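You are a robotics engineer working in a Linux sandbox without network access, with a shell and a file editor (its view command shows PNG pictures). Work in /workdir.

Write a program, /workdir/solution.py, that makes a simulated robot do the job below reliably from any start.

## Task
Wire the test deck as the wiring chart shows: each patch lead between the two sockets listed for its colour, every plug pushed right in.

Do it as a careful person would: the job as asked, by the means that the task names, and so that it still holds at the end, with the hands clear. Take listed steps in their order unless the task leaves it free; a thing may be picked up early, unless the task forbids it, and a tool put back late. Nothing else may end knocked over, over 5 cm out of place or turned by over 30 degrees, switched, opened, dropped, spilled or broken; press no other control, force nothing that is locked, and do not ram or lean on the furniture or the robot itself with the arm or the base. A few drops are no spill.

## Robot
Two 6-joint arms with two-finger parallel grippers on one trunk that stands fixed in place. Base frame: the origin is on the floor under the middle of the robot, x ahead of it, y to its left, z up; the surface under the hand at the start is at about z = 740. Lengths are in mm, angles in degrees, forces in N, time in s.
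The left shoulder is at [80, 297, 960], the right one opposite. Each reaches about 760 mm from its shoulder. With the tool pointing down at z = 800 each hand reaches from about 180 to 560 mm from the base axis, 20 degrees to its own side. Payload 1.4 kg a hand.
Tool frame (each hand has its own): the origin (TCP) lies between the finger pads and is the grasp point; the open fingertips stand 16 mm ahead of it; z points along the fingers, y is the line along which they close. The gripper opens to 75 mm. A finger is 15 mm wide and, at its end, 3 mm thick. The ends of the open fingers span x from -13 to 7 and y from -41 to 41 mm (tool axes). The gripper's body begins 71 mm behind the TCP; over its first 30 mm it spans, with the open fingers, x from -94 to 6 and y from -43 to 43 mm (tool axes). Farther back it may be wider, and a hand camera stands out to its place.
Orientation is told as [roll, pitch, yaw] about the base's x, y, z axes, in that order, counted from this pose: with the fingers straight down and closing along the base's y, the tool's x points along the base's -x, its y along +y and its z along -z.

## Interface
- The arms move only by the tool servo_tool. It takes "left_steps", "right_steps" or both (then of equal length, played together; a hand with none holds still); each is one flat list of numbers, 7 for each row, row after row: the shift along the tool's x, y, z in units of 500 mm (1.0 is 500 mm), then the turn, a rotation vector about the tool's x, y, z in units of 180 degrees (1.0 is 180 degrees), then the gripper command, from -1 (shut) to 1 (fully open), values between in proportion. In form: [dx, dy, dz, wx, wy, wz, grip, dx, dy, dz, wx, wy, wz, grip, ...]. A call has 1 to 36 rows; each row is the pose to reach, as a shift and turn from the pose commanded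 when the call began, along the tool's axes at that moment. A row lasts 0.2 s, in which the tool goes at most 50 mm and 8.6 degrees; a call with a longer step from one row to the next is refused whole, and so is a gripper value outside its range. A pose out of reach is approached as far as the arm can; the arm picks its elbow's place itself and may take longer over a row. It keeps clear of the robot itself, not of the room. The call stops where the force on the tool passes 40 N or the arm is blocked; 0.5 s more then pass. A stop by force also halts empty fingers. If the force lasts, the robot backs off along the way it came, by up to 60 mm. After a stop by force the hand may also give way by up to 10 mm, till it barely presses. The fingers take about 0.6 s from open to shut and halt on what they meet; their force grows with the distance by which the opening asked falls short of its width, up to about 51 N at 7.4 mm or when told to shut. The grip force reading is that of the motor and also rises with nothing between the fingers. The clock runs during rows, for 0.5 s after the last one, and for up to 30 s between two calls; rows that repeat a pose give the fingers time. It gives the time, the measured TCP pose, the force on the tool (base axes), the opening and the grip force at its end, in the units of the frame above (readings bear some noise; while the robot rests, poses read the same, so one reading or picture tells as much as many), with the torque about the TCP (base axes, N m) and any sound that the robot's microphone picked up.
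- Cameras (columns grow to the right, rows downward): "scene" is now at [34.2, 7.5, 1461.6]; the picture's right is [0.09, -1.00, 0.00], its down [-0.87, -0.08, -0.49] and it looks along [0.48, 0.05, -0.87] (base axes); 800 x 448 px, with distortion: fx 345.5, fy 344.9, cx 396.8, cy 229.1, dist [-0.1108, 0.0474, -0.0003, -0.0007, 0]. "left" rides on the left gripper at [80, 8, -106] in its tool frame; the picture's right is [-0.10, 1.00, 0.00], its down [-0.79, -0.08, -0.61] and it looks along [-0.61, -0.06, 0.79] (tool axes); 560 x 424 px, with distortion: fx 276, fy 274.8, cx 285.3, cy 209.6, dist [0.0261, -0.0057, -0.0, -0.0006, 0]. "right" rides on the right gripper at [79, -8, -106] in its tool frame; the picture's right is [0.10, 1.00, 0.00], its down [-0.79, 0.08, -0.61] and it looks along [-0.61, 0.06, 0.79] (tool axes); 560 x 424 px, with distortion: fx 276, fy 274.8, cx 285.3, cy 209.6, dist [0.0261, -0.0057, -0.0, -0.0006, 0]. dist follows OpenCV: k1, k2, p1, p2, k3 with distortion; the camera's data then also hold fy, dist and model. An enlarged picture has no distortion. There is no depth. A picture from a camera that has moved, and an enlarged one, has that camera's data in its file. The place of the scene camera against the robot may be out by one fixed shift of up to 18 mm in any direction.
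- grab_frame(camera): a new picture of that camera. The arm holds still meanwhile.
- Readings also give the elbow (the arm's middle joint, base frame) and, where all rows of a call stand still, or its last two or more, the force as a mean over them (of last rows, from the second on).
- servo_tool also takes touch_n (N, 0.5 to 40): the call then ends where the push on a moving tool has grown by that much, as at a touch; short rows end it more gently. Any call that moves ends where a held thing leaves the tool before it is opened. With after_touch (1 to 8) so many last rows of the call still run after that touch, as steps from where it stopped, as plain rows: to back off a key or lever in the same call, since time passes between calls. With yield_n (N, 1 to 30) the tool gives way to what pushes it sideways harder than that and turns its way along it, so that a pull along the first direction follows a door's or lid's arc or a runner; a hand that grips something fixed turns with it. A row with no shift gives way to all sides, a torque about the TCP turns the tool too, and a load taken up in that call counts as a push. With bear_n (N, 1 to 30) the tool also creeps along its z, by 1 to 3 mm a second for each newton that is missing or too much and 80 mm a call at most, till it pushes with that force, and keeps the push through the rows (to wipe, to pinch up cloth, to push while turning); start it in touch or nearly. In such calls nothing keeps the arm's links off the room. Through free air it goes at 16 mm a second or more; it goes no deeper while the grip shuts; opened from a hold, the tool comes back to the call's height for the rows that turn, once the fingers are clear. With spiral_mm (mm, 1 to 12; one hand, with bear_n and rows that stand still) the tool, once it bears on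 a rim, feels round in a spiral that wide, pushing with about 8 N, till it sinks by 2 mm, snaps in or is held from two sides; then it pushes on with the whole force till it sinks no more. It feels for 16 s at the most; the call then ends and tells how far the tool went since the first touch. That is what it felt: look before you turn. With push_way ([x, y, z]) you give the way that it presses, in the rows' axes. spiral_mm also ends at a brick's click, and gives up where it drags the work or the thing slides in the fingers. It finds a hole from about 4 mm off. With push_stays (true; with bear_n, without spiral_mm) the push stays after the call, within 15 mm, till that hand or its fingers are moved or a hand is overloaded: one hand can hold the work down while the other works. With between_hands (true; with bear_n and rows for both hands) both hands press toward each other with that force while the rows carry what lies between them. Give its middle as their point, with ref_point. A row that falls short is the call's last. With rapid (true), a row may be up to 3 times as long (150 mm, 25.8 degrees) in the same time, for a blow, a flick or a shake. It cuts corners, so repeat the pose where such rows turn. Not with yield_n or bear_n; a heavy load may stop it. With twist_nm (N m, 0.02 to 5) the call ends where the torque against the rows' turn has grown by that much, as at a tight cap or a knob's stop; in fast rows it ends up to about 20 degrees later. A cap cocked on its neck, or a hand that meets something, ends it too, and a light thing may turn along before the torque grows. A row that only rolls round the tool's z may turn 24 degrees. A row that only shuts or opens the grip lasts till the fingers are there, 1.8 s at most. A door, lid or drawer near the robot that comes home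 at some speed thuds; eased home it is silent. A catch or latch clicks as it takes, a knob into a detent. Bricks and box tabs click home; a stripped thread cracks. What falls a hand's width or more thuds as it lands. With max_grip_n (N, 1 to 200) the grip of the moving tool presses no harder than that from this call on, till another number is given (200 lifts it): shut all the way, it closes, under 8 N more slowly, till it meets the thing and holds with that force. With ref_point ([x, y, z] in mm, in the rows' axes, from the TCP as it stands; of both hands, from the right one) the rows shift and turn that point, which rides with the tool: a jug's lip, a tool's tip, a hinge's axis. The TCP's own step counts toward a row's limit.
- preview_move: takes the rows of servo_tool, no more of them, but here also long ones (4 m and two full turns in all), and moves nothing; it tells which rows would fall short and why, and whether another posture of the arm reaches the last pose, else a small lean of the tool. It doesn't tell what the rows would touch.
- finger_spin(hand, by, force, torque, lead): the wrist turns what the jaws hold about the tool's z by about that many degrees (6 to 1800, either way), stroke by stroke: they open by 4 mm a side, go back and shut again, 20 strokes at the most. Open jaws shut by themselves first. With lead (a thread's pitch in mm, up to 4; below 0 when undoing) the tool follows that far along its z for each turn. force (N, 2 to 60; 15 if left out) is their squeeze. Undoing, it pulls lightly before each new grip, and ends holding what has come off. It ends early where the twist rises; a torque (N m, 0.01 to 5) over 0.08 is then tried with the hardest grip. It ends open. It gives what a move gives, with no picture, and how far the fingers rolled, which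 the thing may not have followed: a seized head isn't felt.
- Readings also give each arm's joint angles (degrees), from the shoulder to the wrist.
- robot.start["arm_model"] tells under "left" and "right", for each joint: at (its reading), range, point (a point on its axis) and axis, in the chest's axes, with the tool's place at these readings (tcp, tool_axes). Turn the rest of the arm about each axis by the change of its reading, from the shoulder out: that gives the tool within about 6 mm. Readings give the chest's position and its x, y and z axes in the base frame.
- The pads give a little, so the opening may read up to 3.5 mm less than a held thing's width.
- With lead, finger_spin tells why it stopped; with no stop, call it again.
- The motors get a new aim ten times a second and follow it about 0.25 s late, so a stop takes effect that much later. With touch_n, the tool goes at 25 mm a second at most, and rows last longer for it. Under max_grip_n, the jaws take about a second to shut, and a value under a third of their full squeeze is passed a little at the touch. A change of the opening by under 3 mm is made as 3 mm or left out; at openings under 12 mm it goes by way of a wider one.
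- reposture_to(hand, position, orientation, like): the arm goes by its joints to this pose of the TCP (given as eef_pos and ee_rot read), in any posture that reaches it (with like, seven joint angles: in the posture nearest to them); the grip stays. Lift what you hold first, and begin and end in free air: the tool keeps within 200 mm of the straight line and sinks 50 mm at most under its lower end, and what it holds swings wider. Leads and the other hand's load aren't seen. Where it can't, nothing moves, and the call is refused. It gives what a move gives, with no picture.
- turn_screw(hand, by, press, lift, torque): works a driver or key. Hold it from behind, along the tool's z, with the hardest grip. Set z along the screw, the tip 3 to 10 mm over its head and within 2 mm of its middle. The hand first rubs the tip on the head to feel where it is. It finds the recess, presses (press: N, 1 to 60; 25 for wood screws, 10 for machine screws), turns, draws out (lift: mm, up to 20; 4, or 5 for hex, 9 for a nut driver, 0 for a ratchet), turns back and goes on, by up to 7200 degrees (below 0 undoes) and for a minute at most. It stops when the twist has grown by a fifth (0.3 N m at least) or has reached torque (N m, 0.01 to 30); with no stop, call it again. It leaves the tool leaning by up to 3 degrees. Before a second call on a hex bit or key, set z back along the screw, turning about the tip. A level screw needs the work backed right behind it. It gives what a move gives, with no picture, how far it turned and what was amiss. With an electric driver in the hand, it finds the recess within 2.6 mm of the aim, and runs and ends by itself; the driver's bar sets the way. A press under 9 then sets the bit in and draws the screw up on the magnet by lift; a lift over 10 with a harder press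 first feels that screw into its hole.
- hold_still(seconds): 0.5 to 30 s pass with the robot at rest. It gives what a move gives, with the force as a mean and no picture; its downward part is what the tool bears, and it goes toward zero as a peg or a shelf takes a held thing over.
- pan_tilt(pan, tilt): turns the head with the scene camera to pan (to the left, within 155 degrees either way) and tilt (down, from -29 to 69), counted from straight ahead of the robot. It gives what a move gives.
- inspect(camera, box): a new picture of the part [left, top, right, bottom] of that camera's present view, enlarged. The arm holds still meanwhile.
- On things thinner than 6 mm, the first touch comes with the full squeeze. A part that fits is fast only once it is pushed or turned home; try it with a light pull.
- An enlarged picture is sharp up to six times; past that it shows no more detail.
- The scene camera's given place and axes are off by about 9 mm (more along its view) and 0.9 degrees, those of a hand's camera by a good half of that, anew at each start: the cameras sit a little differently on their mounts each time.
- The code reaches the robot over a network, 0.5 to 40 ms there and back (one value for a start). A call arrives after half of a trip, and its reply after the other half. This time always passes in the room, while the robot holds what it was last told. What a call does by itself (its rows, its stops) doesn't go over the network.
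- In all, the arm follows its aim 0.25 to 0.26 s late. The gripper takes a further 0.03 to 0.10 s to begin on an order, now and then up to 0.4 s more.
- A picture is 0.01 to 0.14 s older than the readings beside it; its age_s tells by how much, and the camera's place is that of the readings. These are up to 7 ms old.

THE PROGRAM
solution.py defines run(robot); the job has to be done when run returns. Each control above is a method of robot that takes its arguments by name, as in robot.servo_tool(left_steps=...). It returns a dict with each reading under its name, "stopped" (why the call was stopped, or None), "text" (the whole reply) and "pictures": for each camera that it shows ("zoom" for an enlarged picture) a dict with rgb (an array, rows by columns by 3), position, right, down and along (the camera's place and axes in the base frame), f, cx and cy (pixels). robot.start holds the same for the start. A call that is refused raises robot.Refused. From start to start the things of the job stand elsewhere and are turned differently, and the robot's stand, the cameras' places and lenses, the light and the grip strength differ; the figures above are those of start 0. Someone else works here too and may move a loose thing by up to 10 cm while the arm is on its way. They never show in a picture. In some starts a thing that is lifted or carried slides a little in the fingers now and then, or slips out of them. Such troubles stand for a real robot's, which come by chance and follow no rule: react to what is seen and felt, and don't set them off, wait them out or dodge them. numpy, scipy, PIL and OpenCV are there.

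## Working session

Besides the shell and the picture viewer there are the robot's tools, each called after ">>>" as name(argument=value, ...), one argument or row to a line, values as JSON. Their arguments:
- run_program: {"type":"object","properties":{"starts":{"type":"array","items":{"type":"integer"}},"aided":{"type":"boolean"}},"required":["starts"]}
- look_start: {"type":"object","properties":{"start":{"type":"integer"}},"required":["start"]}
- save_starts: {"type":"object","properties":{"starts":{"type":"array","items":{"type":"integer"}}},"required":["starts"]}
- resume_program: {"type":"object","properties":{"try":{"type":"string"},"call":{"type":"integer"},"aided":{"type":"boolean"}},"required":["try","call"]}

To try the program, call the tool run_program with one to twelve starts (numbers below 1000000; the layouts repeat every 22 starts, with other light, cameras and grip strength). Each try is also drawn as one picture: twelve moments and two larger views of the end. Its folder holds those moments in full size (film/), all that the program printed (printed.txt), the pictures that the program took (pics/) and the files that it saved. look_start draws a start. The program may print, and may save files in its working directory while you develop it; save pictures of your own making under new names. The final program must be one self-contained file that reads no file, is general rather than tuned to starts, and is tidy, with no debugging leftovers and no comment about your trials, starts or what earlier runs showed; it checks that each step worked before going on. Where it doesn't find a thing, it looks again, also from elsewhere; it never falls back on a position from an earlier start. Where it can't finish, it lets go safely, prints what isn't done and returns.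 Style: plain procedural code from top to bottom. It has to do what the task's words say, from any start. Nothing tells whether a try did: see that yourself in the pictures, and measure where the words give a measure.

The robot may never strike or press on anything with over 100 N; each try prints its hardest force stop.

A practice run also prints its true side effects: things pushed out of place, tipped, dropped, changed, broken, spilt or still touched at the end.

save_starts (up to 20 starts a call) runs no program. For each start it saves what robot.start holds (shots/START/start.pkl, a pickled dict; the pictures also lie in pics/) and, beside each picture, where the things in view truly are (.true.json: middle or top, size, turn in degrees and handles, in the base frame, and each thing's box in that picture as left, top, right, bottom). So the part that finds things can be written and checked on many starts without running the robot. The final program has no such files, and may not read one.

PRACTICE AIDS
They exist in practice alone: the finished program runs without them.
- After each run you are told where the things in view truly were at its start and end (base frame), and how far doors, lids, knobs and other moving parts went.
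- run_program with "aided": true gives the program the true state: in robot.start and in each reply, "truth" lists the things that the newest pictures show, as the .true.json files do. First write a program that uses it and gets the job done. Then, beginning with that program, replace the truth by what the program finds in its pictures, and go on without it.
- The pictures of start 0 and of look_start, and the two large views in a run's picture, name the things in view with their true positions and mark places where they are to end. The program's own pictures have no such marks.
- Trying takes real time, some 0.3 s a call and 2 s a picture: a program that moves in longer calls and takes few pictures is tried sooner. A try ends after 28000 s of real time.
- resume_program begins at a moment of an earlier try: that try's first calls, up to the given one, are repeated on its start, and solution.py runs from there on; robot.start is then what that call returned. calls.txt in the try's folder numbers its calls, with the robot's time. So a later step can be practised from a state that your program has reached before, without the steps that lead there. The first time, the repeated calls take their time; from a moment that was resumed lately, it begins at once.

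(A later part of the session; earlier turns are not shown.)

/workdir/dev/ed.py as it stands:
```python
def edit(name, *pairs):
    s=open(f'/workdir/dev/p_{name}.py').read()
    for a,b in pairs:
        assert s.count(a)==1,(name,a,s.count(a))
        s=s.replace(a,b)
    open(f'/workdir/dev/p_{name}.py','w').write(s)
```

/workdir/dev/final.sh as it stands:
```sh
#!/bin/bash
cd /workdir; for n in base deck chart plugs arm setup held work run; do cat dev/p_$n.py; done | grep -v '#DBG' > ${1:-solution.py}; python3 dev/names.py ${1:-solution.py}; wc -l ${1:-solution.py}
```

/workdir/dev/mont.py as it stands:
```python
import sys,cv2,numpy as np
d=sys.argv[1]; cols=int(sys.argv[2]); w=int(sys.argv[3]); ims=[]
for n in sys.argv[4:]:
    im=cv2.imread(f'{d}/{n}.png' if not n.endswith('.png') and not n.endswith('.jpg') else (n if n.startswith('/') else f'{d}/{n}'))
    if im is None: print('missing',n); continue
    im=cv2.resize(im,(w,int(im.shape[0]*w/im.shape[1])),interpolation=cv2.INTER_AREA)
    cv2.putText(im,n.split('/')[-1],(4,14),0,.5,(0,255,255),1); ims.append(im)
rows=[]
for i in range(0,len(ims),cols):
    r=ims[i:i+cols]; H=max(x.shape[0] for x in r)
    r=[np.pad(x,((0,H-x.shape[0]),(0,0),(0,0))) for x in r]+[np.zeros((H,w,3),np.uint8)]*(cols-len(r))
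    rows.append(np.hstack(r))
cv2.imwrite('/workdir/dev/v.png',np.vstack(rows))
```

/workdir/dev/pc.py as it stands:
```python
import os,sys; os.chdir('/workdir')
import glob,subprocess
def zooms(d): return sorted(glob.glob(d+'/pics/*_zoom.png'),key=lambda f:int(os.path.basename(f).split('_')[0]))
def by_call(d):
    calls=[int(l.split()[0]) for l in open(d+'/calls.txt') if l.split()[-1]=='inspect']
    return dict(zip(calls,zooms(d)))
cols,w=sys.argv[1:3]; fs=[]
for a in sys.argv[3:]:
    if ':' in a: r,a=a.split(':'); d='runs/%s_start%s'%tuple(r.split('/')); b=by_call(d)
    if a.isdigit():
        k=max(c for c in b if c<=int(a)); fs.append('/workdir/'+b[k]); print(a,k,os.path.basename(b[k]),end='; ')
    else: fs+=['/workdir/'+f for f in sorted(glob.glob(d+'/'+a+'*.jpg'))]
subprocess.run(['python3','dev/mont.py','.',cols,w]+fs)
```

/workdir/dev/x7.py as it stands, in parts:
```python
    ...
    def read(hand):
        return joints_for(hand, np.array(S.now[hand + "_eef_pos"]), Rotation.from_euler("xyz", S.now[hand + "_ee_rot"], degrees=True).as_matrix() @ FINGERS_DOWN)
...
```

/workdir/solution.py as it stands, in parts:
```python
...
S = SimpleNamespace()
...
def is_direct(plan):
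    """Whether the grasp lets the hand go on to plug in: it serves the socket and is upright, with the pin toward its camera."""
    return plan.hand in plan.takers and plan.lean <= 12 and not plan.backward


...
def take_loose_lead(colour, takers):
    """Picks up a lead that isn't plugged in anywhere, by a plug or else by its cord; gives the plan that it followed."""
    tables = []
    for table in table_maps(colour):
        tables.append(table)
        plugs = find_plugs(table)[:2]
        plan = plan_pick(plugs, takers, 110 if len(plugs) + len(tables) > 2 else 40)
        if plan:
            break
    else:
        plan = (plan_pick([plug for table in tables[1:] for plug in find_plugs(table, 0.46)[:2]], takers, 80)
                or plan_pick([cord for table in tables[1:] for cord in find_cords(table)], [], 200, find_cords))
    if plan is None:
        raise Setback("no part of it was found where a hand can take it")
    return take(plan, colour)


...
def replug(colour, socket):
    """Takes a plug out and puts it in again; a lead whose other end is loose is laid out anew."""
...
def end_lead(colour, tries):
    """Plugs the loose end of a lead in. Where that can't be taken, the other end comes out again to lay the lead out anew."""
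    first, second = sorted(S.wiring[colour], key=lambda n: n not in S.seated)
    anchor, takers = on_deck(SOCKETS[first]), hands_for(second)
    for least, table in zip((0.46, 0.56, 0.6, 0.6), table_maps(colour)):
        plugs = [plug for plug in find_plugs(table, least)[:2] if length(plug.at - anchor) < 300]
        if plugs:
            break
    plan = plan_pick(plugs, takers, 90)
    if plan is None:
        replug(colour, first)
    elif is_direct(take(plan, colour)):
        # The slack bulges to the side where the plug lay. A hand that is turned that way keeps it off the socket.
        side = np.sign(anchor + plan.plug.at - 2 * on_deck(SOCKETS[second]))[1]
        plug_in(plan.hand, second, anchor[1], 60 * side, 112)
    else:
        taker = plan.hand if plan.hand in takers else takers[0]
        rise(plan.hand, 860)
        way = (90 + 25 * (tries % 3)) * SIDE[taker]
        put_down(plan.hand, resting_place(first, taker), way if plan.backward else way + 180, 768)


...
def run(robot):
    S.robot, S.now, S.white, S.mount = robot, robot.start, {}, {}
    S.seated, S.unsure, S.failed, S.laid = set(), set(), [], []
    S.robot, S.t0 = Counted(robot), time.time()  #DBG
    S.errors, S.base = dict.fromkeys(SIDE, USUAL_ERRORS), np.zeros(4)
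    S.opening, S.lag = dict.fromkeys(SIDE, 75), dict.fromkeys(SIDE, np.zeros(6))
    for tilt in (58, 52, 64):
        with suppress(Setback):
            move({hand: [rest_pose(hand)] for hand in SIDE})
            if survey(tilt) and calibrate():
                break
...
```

```bash
cd /workdir; grep -E "^(black|purple|FORCED|SETBACK|END)|plugs black|seat|stuck|grip" runs/039_start81/log.txt | cut -c1-170; for s in 74 78 86; do echo == $s; grep -E "^(black|purple|FORCED|SETBACK|END)" runs/039_start$s/log.txt | cut -c1-150; grep -i "thud" runs/039_start$s/trace.txt | cut -c1-200; done; grep -i "thud" runs/039_start81/trace.txt | cut -c1-200; grep "stopped" runs/039_start78/trace.txt | cut -c1-260; ls runs/039_start81/f_*
```

```text
purple t=68 #74 left 12 0 False False find_plugs cost 45.70 [210.3 336.2] 152
   grip 10.60 55.00
purple t=113 #95 left 0 0 False False find_plugs cost 42.65 [-140.7  310.4] 92
   grip 10.60 53.10
purple t=156 #116 right 6 15 False True find_plugs cost 6.73 [-144.6  -17.6] 292
   grip 10.40 52.40
FORCED LOSS ('purple', 0) #138
SETBACK purple #145 a move was stopped
purple t=249 #161 right 6 0a25 False True find_plugs cost 33.93 [-116.4  -63.5] 226
   grip 10.60 52.50
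   seat #208 781.00 1
purple t=355 #214 UNPLUG
   regrip [ -1.   -1.  -15.8] 10.60
   seat #246 781.00 1
purple t=432 #252 right 12 0a-25 False True find_plugs cost 23.05 [-101.9 -202.5] 280
   grip 10.90 47.50
   seat #293 781.00 0
   plugs black 
   plugs black 0.96 494,223 w170 c0.01 | 0.77 484,171 w172 c0.01 | 0.30 706,627 w36 c0.25
black t=525 #316 left 0 0 False True find_plugs cost 0.36 [107.6 258.8] 170
   plugs black 0.92 487,173 w168 c0.09 | 0.91 498,223 w168 c0.00 | 0.51 569,250 w6 c0.01
   plugs black 0.98 496,222 w168 c0.00 | 0.58 484,173 w172 c0.00 | 0.39 549,248 w8 c0.00
   grip 10.60 54.00
   seat #356 -1 -1
   plugs black 0.95 323,288 w126 c0.11 | 0.21 366,225 w96 c0.08 | 0.20 370,184 w62 c0.25
black t=615 #362 left 0 0 False True find_plugs cost 6.55 [-62.7 323.6] 126
   plugs black 0.88 325,288 w122 c0.06 | 0.37 322,212 w286 c0.15 | 0.25 381,259 w154 c0.21
   plugs black 0.97 325,289 w124 c0.08 | 0.45 370,270 w318 c0.00 | 0.21 311,239 w272 c0.14
   grip 10.40 53.00
FORCED LOSS ('black', 1) #381
SETBACK black #388 a move was stopped
   plugs black 0.91 227,-22 w304 c0.06 | 0.34 207,27 w88 c0.05 | 0.19 343,158 w34 c0.00
black t=680 #401 left 6 -15 True False find_plugs cost 64.78 [-157.7   12.3] 304
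   plugs black 0.85 227,-24 w304 c0.07 | 0.35 205,18 w252 c0.03 | 0.34 289,-49 w136 c0.04
   plugs black 0.90 225,-25 w304 c0.14 | 0.41 272,-33 w322 c0.01 | 0.28 202,8 w94 c0.11
   grip 10.60 53.40
   plugs black 0.94 244,193 w332 c0.00 | 0.22 301,191 w302 c0.02 | 0.22 287,215 w112 c0.15
black t=709 #419 left -6 -15 True False find_plugs cost 61.66 [-141.4  228.4] 332
   plugs black 0.91 244,195 w332 c0.00 | 0.35 318,196 w348 c0.24 | 0.28 280,122 w132 c0.09
   plugs black 0.92 244,194 w332 c0.02 | 0.38 295,209 w-8 c0.38 | 0.37 260,147 w320 c0.00
   grip 10.60 52.70
   plugs black 0.71 252,203 w-6 c0.00 | 0.25 252,236 w6 c0.00 | 0.23 282,215 w110 c0.19
black t=735 #437 left -12 0 True False find_plugs cost 52.88 [-133.4  238.4] -6
   plugs black 0.64 253,204 w-4 c0.00 | 0.26 318,232 w4 c0.17 | 0.22 302,159 w170 c0.30
   plugs black 0.74 254,204 w-4 c0.00 | 0.35 297,236 w22 c0.24 | 0.33 281,170 w334 c0.02
   grip 10.90 52.90
   plugs black 0.65 246,240 w46 c0.24 | 0.21 343,168 w346 c0.00 | 0.19 294,196 w310 c0.04
black t=761 #455 left 12 -15 False True find_plugs cost 33.33 [-139.6  275.4] 46
   plugs black 0.48 221,168 w236 c0.00 | 0.45 240,237 w48 c0.08 | 0.20 285,211 w104 c0.07
   plugs black 0.40 240,236 w46 c0.09 | 0.39 236,191 w234 c0.00 | 0.17 195,235 w164 c0.16
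   grip 0.00 40.90
SETBACK black #463 its plug isn't between the fingers
   plugs black 0.78 253,207 w-2 c0.00 | 0.25 284,214 w110 c0.22 | 0.22 256,236 w-4 c0.00
black t=784 #473 left -12 0 True False find_plugs cost 52.88 [-132.5  242.4] -2
   plugs black 0.77 254,209 w-2 c0.00 | 0.33 306,164 w132 c0.31 | 0.20 310,240 w188 c0.24
   plugs black 0.81 254,209 w0 c0.00 | 0.36 284,174 w336 c0.06 | 0.32 300,244 w26 c0.47
   grip 10.90 53.20
   plugs black 0.80 252,207 w2 c0.00 | 0.30 268,230 w124 c0.50 | 0.21 311,172 w168 c0.00
black t=810 #491 left -12 0 True False find_plugs cost 52.88 [-133.5  242.4] 2
   plugs black 0.81 253,210 w2 c0.00 | 0.37 181,131 w258 c0.44 | 0.25 309,168 w156 c0.31
   plugs black 0.79 253,209 w4 c0.00 | 0.34 285,176 w338 c0.09 | 0.23 262,233 w-6 c0.09
   grip 10.90 52.60
END calls 507 1387.64 missing [1, 2, 3, 5, 6, 8, 10, 11, 12, 13, 14, 15, 16]
== 74
purple t=68 #74 left 6 0 False False find_plugs cost 40.78 [111.3 332.4] 190
purple t=115 #96 right 0 0 False True find_plugs cost 0.00 [-142.5    6.2] 282
FORCED LOSS ('purple', 0) #119
SETBACK purple #126 a move was stopped
purple t=208 #141 right 6 0 False True find_plugs cost 5.96 [-133.2  -46.9] 206
purple t=304 #192 right 12 0 False True find_plugs cost 2.88 [-133.6  -76.9] 150
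black t=397 #259 left 6 0 False True find_plugs cost 1.13 [ 91.5 270.7] 170
black t=494 #310 left 0 0 False True find_plugs cost 0.22 [-117.5  294.9] 148
FORCED LOSS ('black', 1) #329
SETBACK black #336 a move was stopped
black t=559 #349 right 0 0 False False find_plugs cost 40.00 [-139.4    7.1] 288
black t=591 #368 left 0 0 False True find_plugs cost 0.35 [-132.6  285.1] 158
END calls 417 1154.87 missing [2, 3, 5, 6, 8, 10, 11, 12, 13, 14, 15, 16]
== 78
purple t=71 #74 left 12 15 False True find_plugs cost 18.71 [184.2 321.3] 164
FORCED LOSS ('purple', 0) #101
SETBACK purple #108 a move was stopped
purple t=174 #123 left 12 0 False True find_plugs cost 3.35 [-136.4   82.6] 140
purple t=267 #171 left 12 0 False True find_plugs cost 5.64 [-121.1   63.9] 166
black t=371 #240 left 6 0 False True find_plugs cost 2.06 [116.5 230.3] 166
black t=462 #286 left 0 0 False True find_plugs cost 0.43 [-129.8  246.7] 170
FORCED LOSS ('black', 1) #306
SETBACK black #313 a move was stopped
black t=530 #326 left -12 0a-25 False True find_plugs cost 18.62 [-141.3   10.6] 282
END calls 375 1020.55 missing [2, 3, 5, 6, 8, 10, 11, 12, 13, 14, 15, 16]
== 86
purple t=69 #74 left 24 0 False False find_plugs cost 53.03 [160.1 376.1] 182
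purple t=111 #94 right 0 0 False True find_plugs cost 0.07 [-140.6 -168.7] 250
purple t=204 #142 left 12 0 False True find_plugs cost 5.88 [-133.3  -42.7] 152
FORCED LOSS ('purple', 1) #165
SETBACK purple #172 a move was stopped
purple t=272 #184 right 0 0 False False find_plugs cost 40.28 [-140.6 -174.7] 260
purple t=299 #202 left 6 0 False True find_plugs cost 0.75 [-138.3   -3.7] 164
black t=387 #268 left 12 0 False True find_plugs cost 7.55 [119.9 287.2] 204
FORCED LOSS ('black', 0) #291
SETBACK black #298 a move was stopped
black t=482 #313 left 6 15a-25 False True find_plugs cost 52.44 [-109.   133.2] 124
black t=573 #360 left 0 0 False True find_plugs cost 0.82 [-108.8  271.2] 164
END calls 405 1006.77 missing [2, 3, 5, 6, 8, 10, 11, 12, 13, 14, 15, 16]
#216 t360.8 r597 l n3 set_grip p[486.7 -56.5 792.8] e[  0.2 -27.5  -0.9] F[-0.9 -0.1  2.4] op23.8 gf0  stopped in row 2 (left hand): the force on the tool passed its limit at 40 N (the readings are from after the  
runs/039_start81/f_0063_purple.jpg
runs/039_start81/f_0094_purple.jpg
runs/039_start81/f_0115_purple.jpg
runs/039_start81/f_0160_purple.jpg
runs/039_start81/f_0213_purple.jpg
runs/039_start81/f_0251_purple.jpg
runs/039_start81/f_0305_black.jpg
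runs/039_start81/f_0361_black.jpg
runs/039_start81/f_0400_black.jpg
runs/039_start81/f_0418_black.jpg
runs/039_start81/f_0436_black.jpg
runs/039_start81/f_0454_black.jpg
runs/039_start81/f_0472_black.jpg
runs/039_start81/f_0490_black.jpg
```

```bash
cd /workdir && python3 dev/pc.py 3 600 039/81:f_0400 f_0418 f_0436 f_0454 f_0472 f_0490; awk '/^#(20[89]|21[0-9]) /' runs/039_start78/trace.txt | cut -c1-330; grep -h "stopped in" runs/03[78]*/trace.txt | awk '{print $6}' | sort | uniq -c
```

```text
#208 t335.6 r536 l n10 settle p[490.8 -58.8 825.4] e[  0.1 -26.    0.1] F[-5.2  4.5 -0.1] op10.4 gf55   
#209 t338.1 r542 l n10 settle p[488.3 -59.  820. ] e[  0.1 -25.9  -0. ] F[-0.8  1.2 -1. ] op10.4 gf55   
#210 t341.4 r550 l n14 find_hole p[487.2 -58.4 818.7] e[ -0.7 -27.2   0.5] F[ 4.1 -3.5  0.6] op10.4 gf55   
#211 t349.0 r569 l n35 find_hole p[487.8 -57.9 815.7] e[ -1.4 -26.8   0.4] F[-2.6  3.5 -0.4] op10.4 gf55   
#212 t351.7 r575 l n11 push_home p[487.8 -57.5 807.1] e[ -1.4 -27.2   0.2] F[-3.8  2.3 10.7] op10.4 gf55 {'bear_n': 14, 'ref_point': [12.037332978743983, -0.8, 38.42743604598345]}  
#213 t354.5 r583 l n11 push_home p[488.4 -57.8 800.7] e[ -0.6 -28.1  -0.8] F[-9.4  4.  20.4] op10.6 gf55 {'bear_n': 23, 'ref_point': [12.037332978743983, -0.8, 38.42743604598345]}  snap
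#214 t357.2 r589 l n11 push_home p[488.4 -57.9 800.5] e[ -0.5 -28.3  -1. ] F[-10.9   5.   22.2] op10.6 gf56 {'bear_n': 22, 'ref_point': [12.037332978743983, -0.8, 38.42743604598345]}  
#215 t360.0 r595 l n11 push_home p[488.9 -58.1 803. ] e[ -0.5 -28.3  -0.9] F[-3.7  2.7  5.4] op10.6 gf55 {'bear_n': 2, 'ref_point': [12.037332978743983, -0.8, 38.42743604598345]}  
#216 t360.8 r597 l n3 set_grip p[486.7 -56.5 792.8] e[  0.2 -27.5  -0.9] F[-0.9 -0.1  2.4] op23.8 gf0  stopped in row 2 (left hand): the force on the tool passed its limit at 40 N (the readings are from after the  
#218 t363.0 r599 l n8 plug_in p[440.5 -56.1 935.6] e[-13.3 -14.3   1. ] F[-0.4  0.2 -1.5] op23.8 gf0   
#219 t366.3 r601 l n14 empty_sockets p[334.  393.6 978. ] e[ 0.3 -0.2 -0.2] F[2.2 0.9 0.7] op23.8 gf0   
#219 t366.3 r601 r n14 empty_sockets p[ 333.1 -390.2  978.9] e[-0.1  0.2  0.1] F[-2.3 -0.8 -1. ] op23.8 gf0   
      4 pick
      2 push_home
      5 rise
      3 set_grip
      2 turn_by_pin
```

View /workdir/dev/v.png

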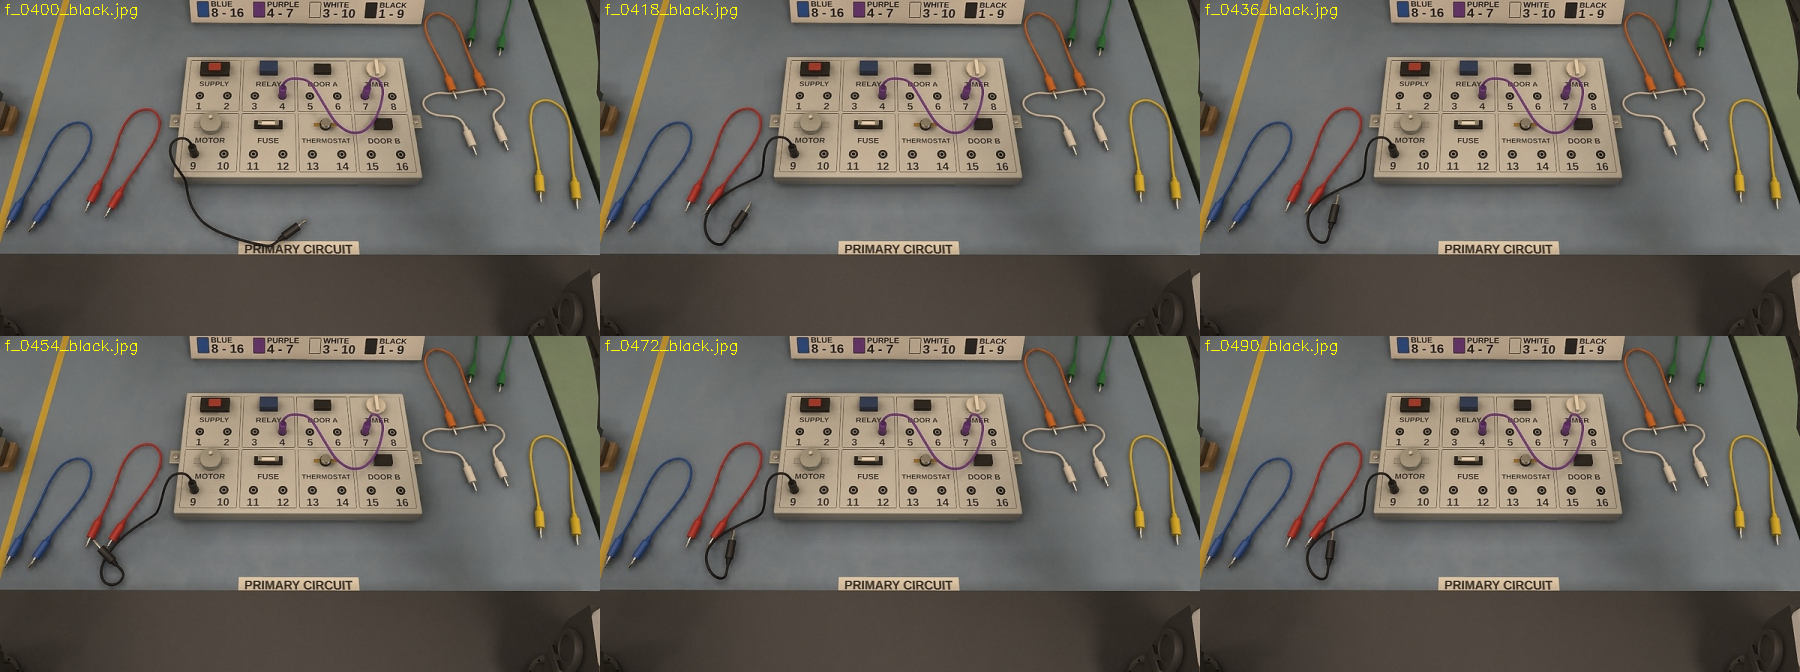

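```bash
cd /workdir && python3 - <<'E'
exec(open('dev/ed.py').read())
edit('work',
('''    """Plugs the loose end of a lead in. Where that can't be taken, the other end comes out again to lay the lead out anew."""
''','''    """Plugs the loose end of a lead in, or shifts it for a better grasp.

    Where it can't be taken, or shifting doesn't help, the other end comes out again to lay the lead out anew.
    """
'''),
('''    if plan is None:
        replug(colour, first)
''','''    if plan and not is_direct(plan):
        S.shifted.append(colour)
    if plan is None or not is_direct(plan) and S.shifted.count(colour) % 3 == 0:
        replug(colour, first)
'''))
edit('run',('S.seated, S.unsure, S.failed, S.laid = set(), set(), [], []','S.seated, S.unsure, S.failed, S.laid, S.shifted = set(), set(), [], [], []'))
E
dev/final.sh; cp solution.py dev/sol_040.py; grep -n "DBG\|log(\|open(\|pickle\|truth" solution.py; sed -n '/-- the deck/,/-- lying plugs/p' solution.py; cat dev/p_setup.py | grep -v '#DBG'; python3 -m pyflakes solution.py 2>&1 | head
```

```text
unused local printed in read_chart
unused local a in read_chart
unused local p in read_chart
unused local least in find_plugs
unused local least in find_cords
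unused local crowd in find_cords
unused local pace in move
unused local origin in move
unused local start in move
unused local origin in shake
unused local start in shake
unused local down in fit_edges
unused local right in fit_edges
unused local strengths in fit_edges
unused local nudge in outline
unused local takers in plan_pick
unused local finder in plan_pick
unused local across in lay_out
unused local side in lay_out
unused local across in put_down
unused local heading in put_down
unused local centre in turn_by_pin
unused local inward in find_hole
unused globals ['run']
{}
1432 solution.py
122:    return np.log(picture.astype(np.float32).mean(2) + 12)
299:    likeness = np.array([[a @ b - 0.3 * abs(np.log(p / q)) for b, q in printed] for a, p in numbers])
359:    tint = np.log(cv2.blur(picture, (3, 3)) + 0.05)
# ---------------------------------------------------------------- the deck

PRINT_STEP = 0.5
PRINT_GRID = level_grid((-100, 136), (-196, 196), 0, PRINT_STEP)
MARKS = np.array([socket + [ahead, 0, 0] for socket in SOCKETS for ahead in (0, -19, 22)])


def socket_pattern(radius):
    """A socket's brightness by the distance from its middle: a dark disc with a bright ring."""
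    return (np.clip(radius - 6, 0, 1) + 0.5 * np.exp(-(radius - 2.7) ** 2)).astype(np.float32)


def find_deck(views):
    """The deck's origin and axes from its two rows of sockets, or None."""
    grid = level_grid((220, 720), (-420, 450), DECK_Z)
    picture = np.pad(grey(sample(views, grid)[0]), 10, mode="edge")
    score = cv2.matchTemplate(picture, socket_pattern(np.hypot(*np.mgrid[-10:11, -10:11])), cv2.TM_CCOEFF_NORMED)
    spots = np.array([grid[row, col] for row, col, _ in peaks(score, 40, 15)])
    hits, seen = np.zeros(16, bool), None
    for first in spots:
        for span in first - spots:
            apart = round(length(span) / 44)
            if not 3 <= apart <= 7 or span[1] < 1.2 * abs(span[0]):
                continue
            axes = turn("z", bearing(span) - 90) * length(span) / (44 * apart)
            for n in (0, 8):
                gaps = length((first + (SOCKETS - SOCKETS[n]) @ axes.T)[:, None] - spots)
                if (gaps.min(1) < 5).sum() > hits.sum():
                    hits, seen = gaps.min(1) < 5, spots[gaps.argmin(1)]
    if hits.sum() < 13:
        return None
    fit = least_squares(lambda p: (SOCKETS[hits] @ turn("z", p[2]).T + [p[0], p[1], DECK_Z] - seen[hits]).ravel(), [*seen[hits].mean(0)[:2], 0])
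    return np.array([*fit.x[:2], DECK_Z]), turn("z", fit.x[2])


def register(view, pattern, marks, searches, slack, least=4):
    """The view with its pose corrected so that the pattern's marks fall where it shows them, or None if it shows too few.

    searches are the distances within which the marks are sought, pass by pass; slack is how far the pose may be off.
    """
    start, change, about = view, np.zeros(6), view["at"] + 140 * view["axes"][:, 2]

    def changed(c):
        return {**start, "at": about + spin(c[3:]) @ (start["at"] - about) + c[:3], "axes": spin(c[3:]) @ start["axes"]}

    for search in searches:
        rough = search > 15
        pad, half = int(search / PRINT_STEP), int((21 if rough else 10) / PRINT_STEP)
        grid = level_grid((-100 - search, 136 + search), (-196 - search, 196 + search), 0, PRINT_STEP)
        picture, seen = sample([view], on_deck(grid))
        picture, points, pixels = grey(picture), [], []
        for mark in SOCKETS if rough else marks:
            row, col = np.round((PRINT_GRID[0, 0, :2] - mark[:2]) / PRINT_STEP).astype(int) - half
            if seen[row + pad:row + pad + 2 * half, col + pad:col + pad + 2 * half].mean() < (0.5 if rough else 0.98):
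                continue
            place, value = summit(cv2.matchTemplate(picture[row:row + 2 * (half + pad), col:col + 2 * (half + pad)],
                                                    pattern[row:row + 2 * half, col:col + 2 * half], cv2.TM_CCOEFF_NORMED))
            if value > (0.5 if rough else 0.7):
                points.append(on_deck(mark))
                pixels.append(project(view, on_deck(mark - np.append((place - pad) * PRINT_STEP, 0))))
        if len(points) < least:
            return None
        points, pixels = np.array(points), np.array(pixels)

        def misses(c):
            return (onto_level(changed(c), pixels, DECK_Z) - points)[:, :2]

        if rough:
            shifts = misses(change)
            change[:2] -= shifts[(length(shifts[:, None] - shifts) < 16).sum(1).argmax()]
        change = least_squares(lambda c: np.append(np.arcsinh(misses(c) / (search / 12)), c / np.repeat(slack, 3)), change, loss="soft_l1").x
        view = changed(change)
    matched = (length(misses(change)) < 1).sum()
    return {**view, "matched": matched} if matched >= least else None


# ---------------------------------------------------------------- colours and the chart

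# Each colour's hue, the hues that it spans to either side, and its least saturation.
HUES = {"red": (0, 14, 0.3), "orange": (25, 11, 0.45), "yellow": (49, 12, 0.4), "green": (138, 35, 0.25),
        "blue": (220, 20, 0.42), "purple": (278, 30, 0.22)}
COLOURS = list(HUES) + ["white", "black"]


def colour_share(rgb, colour, surround):
    """How much each pixel of a white-balanced picture looks like that colour; surround is the ground's brightness."""
    hue, _, top = np.moveaxis(cv2.cvtColor(rgb.astype(np.float32), cv2.COLOR_RGB2HSV), -1, 0)
    strength = (top - rgb.min(2)) / (top + 0.04)
    if colour == "white":
        return ramp(rgb.min(2) / surround, 1.05, 1.35) * ramp(strength, 0.35, 0.2)
    if colour == "black":
        return ramp(top / surround + 2 * strength, 1.02, 0.82)
    middle, width, least = HUES[colour]
    return ramp(abs((hue - middle + 180) % 360 - 180), 1.3 * width, 0.7 * width) * ramp(strength, least - 0.06, least + 0.1)


def number_shape(ink):
    """A printed number, cut to its bounds and brought to a standard size, with its width over its height."""
    _, parts, boxes, _ = cv2.connectedComponentsWithStats((ink > 0.5).astype(np.uint8))
    digits = np.isin(parts, [n for n, box in enumerate(boxes) if n and box[3] > 28 and box[2] > 8])
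    if not digits.any():
        return np.zeros(576), 1.0
    x, y, width, height = cv2.boundingRect(digits.astype(np.uint8))
    shape = cv2.GaussianBlur(cv2.resize(ink[y:y + height, x:x + width], (24, 24), interpolation=cv2.INTER_AREA), (0, 0), 1).ravel()
    shape -= shape.mean()
    return shape / (length(shape) + 1e-6), width / height


def ink_of(picture):
    light = picture.mean(2)
    return ramp(light, np.percentile(light, 80), np.percentile(light, 3)).astype(np.float32)


def find_swatches(picture):
    """The middles of the legend's eight colour fields, upper row first, in a picture of 2 pixels a mm."""
    low = cv2.GaussianBlur(picture.min(2), (0, 0), 0.7)
    paper = cv2.morphologyEx(low, cv2.MORPH_CLOSE, np.ones((61, 61)))
    for level in (0.85, 0.9, 0.8, 0.75, 0.7):
        outlines, _ = cv2.findContours((low < level * paper).astype(np.uint8), cv2.RETR_LIST, cv2.CHAIN_APPROX_SIMPLE)
        found = []
        for outline in outlines:
            middle, sides, _ = cv2.minAreaRect(outline)
            _, _, width, height = cv2.boundingRect(outline)
            boxlike = cv2.contourArea(outline) > 0.85 * sides[0] * sides[1]
            if boxlike and 30 < width < 60 and 50 < height < 85 and all(np.hypot(*np.subtract(middle, m)) > 20 for m in found):
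                found.append(middle)
        if len(found) == 8:
            found = np.array(found)
            slope = np.linalg.svd(found - found.mean(0))[2][0]
            rows = found[np.argsort(found[:, 1] - found[:, 0] * slope[1] / slope[0])].reshape(2, 4, 2)
            return np.vstack([row[np.argsort(row[:, 0])] for row in rows])
    return None


def read_chart(views):
    """Each colour's two sockets (counted from 0) and the chart's two lower corners, or None."""
    rise, across = np.meshgrid(np.arange(170, -70, -0.5), np.arange(300, -300, -0.5), indexing="ij")
    grid = on_deck(np.dstack([190 + 0.34 * rise, across, 0.94 * rise - 32]))
    picture, _ = sample(views, grid)
    swatches = find_swatches(picture)
    if swatches is None:
        return None
    cells = np.array([[90 + 288 * (n % 4), 90 + 117 * (n // 4)] for n in range(8)], float)
    square = cv2.findHomography(swatches, cells)[0]
    legend = cv2.warpPerspective(picture, square, (1230, 300))
    legend /= np.median(legend.reshape(-1, 3), 0)
    shades, numbers = [], []
    for x, y in cells.astype(int):
        shades.append(np.median(legend[y - 25:y + 25, x - 15:x + 15].reshape(-1, 3), 0))
        ink = ink_of(legend[y - 10:y + 54, x + 36:x + 246])
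        boxes = cv2.connectedComponentsWithStats((ink > 0.5).astype(np.uint8))[2]
        dashes = [box for box in boxes[1:] if box[3] < 16 and box[2] > 7 and 18 < box[1] < 45]
        if not dashes:
            return None
        numbers += [number_shape(half) for half in np.hsplit(ink, [dashes[0][0] + dashes[0][2] // 2])]
    printed = [number_shape(ink_of(sample(views, on_deck(socket + level_grid((-28, -10), (-13, 13), 0, 1 / 3)))[0])) for socket in SOCKETS]
    likeness = np.array([[a @ b - 0.3 * abs(np.log(p / q)) for b, q in printed] for a, p in numbers])
    rows, sockets = linear_sum_assignment(-likeness)
    fits = np.array([colour_share(np.array([shades]), colour, 0.7)[0] for colour in COLOURS])
    _, fields = linear_sum_assignment(-fits)
    if likeness[rows, sockets].min() < 0.5:
        return None
    ends = cv2.perspectiveTransform(np.array([[[20.0, 280], [1230, 280]]]), np.linalg.inv(square))[0]
    on_plane = np.array([grid[0, 0] + (grid[0, 1] - grid[0, 0]) * u + (grid[1, 0] - grid[0, 0]) * v for u, v in ends])
    corners = onto_level(views[0], project(views[0], on_plane), TABLE_Z)
    return {colour: tuple(sockets[2 * n:2 * n + 2]) for colour, n in zip(COLOURS, fields)}, corners


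# ---------------------------------------------------------------- lying plugs


# ---------------------------------------------------------------- getting to know the place

def rest_pose(hand):
    return np.array([160, 615 * SIDE[hand], 1010]), facing(60 * SIDE[hand], 15)


def scene_views(points, across, down):
    """Enlarged pictures of the scene camera that cover the points, in tiles."""
    camera, reach = as_view(S.scene), S.scene["dist"]
    xy = (project(camera, np.array(points, float)) - camera["centre"]) / camera["f"]
    square = (xy ** 2).sum(1, keepdims=True)
    pixels = camera["centre"] + camera["f"] * xy * (1 + reach[0] * square + reach[1] * square ** 2)
    size = np.ptp(pixels, axis=0) / [across, down]
    half = np.maximum(size / 2 + 5, (size[::-1] / 2 + 5) * [800 / 448, 448 / 800])
    views = []
    for tile in np.ndindex(across, down):
        middle = np.clip(pixels.min(0) + size * np.add(tile, 0.5), half, [800, 448] - half)
        reply = S.robot.inspect(camera="scene", box=[int(x) for x in (*middle - half, *middle + half)])
        views.append({**as_view(reply["pictures"]["zoom"]), **S.scene_pose})
    return views


def table_views():
    return scene_views([[x, y, TABLE_Z] for x in (160, 800) for y in (-560, 0, 640)], 3, 3)


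def deck_view():
    return scene_views(on_deck([[x, y, 0] for x in (-100, 136) for y in (-200, 200)]), 1, 1)[0]


def survey(tilt):
    """Finds the deck and reads the chart with the scene camera; tells whether that worked."""
    S.now = S.robot.pan_tilt(pan=0, tilt=tilt)
    S.scene, S.scene_pose = S.robot.grab_frame(camera="scene")["pictures"]["scene"], {}
    views = table_views()
    deck = find_deck(views)
    if deck is None:
        return False
    S.deck_origin, S.deck_axes = deck
    close = register(deck_view(), socket_pattern(np.min([length(PRINT_GRID - socket) for socket in SOCKETS], 0)), SOCKETS, (7, 3), (20, 3))
    if close is None:
        return False
    S.scene_pose = {"at": close["at"], "axes": close["axes"]}
    views = [{**view, **S.scene_pose} for view in views]
    picture = sample([close], on_deck(PRINT_GRID))[0]
    S.deck_print, S.white["scene"] = grey(picture), np.median(picture[60:-60, 60:-60].reshape(-1, 3), 0)
    chart = read_chart(views)
    if chart is None:
        return False
    S.wiring, S.chart_corners = chart
    return True


def fingertips(views):
    """The pixels of the open fingers' tips, in pictures of one hand's camera with different things behind them."""
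    light = np.max([view["rgb"].max(2) for view in views], 0).astype(np.float32)
    tips = []
    for side in (-1, 1):
        left, top = project(views[0], np.array([6, 39 * side, 16])).astype(int) - 36
        window = cv2.resize(light[top:top + 90, left:left + 72], None, fx=4, fy=4, interpolation=cv2.INTER_CUBIC)
        _, parts, boxes, _ = cv2.connectedComponentsWithStats((window < np.mean(np.percentile(window, (2, 85)))).astype(np.uint8))
        rows, cols = np.nonzero(parts == 1 + boxes[1:, 4].argmax())
        tips.append([left + (cols[rows < rows.min() + 8].mean() - 1.5) / 4, top + (rows.min() - 2) / 4])
    return np.array(tips)


def fit_errors(sightings, tips):
    """Finds the arms' errors, and the base's against the deck, that explain where the hands' cameras were seen to be."""
    def split(x):
        return {"left": x[:18], "right": x[18:36]}, x[36:]

    def misses(x):
        errors, base = split(x)
        parts = [(errors[hand] - USUAL_ERRORS) / ERROR_SPREAD for hand in SIDE] + [base / [15, 15, 1.5, 1]]
        for hand, joints, nominal, seen in sightings:
            view = placed(nominal, *true_pose(hand, joints, errors[hand], base), errors[hand][12:])
            off = view["at"] - seen["at"] + 140 * (view["axes"][:, 2] - seen["axes"][:, 2])
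            parts += [off / 0.7, np.degrees(cv2.Rodrigues(view["axes"].T @ seen["axes"])[0].ravel()) / 0.2]
        for hand, (nominal, pixels) in tips.items():
            view = placed(nominal, np.zeros(3), np.eye(3), errors[hand][12:])
            parts.append((project(view, np.array([[6, -39, 16], [6, 39, 16]])) - pixels).ravel() / 0.4)
        return np.concatenate(parts)

    fit = least_squares(misses, np.concatenate([S.errors["left"], S.errors["right"], S.base]), loss="soft_l1", f_scale=2, max_nfev=12)
    S.errors, S.base = split(fit.x)


def calibrate():
    """Shows each hand's camera the deck in several postures to learn where the hands truly are; tells whether that worked."""
    sightings, tips = [], {}
    for hand, side in SIDE.items():
        anchor = np.array([S.deck_origin[0] - 90, side * max(side * S.deck_origin[1] + 70, 40), 0])
        views, colours = [], []
        for x, y, z, heading, lean, roll in [(0, 20, 920, -25, 5, 0), (-10, 40, 870, -60, 0, 0), (30, -60, 900, 20, 20, 0), (30, -20, 900, -20, 20, 25),
                                             (40, 30, 835, -10, 22, 0), (110, -10, 840, -35, 25, 0), (20, -50, 880, -25, 50, 0),
                                             (20, 0, 900, -20, 20, -25), (-30, 70, 950, -30, 0, 0), (70, 20, 960, -30, 30, 0)]:
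            goal = anchor + [x, y * side, z], facing(heading * side, lean, roll * side)
            if room(hand, *goal) < 4:
                continue
            with suppress(Setback):
                move({hand: [goal]})
            views.append(tool_view(hand, [0, 0, 560, 424]))
            guess = placed(views[-1], *pose(hand), S.errors[hand][12:])
            seen = register(guess, S.deck_print, MARKS, (12, 6, 3) if colours else (55, 12, 6, 3), (20, 8))
            if seen is not None and seen["matched"] >= (15 if colours else 24):
                sightings.append((hand, joints_now(hand), views[-1], seen))
                picture, shown = sample([seen], on_deck(level_grid((-80, 110), (-170, 170), 0, 3)))
                light = picture[shown]
                colours.append(np.median(light[light.sum(1) > np.median(light.sum(1))], 0))
                if len(colours) in (1, 3):
                    fit_errors(sightings, {})
        move({hand: [rest_pose(hand)]})
        if len(colours) < 4:
            return False
        S.white[hand], tips[hand] = np.median(colours, 0), (views[0], fingertips(views))
    fit_errors(sightings, tips)
    return True
python3.13: No module named pyflakes
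```

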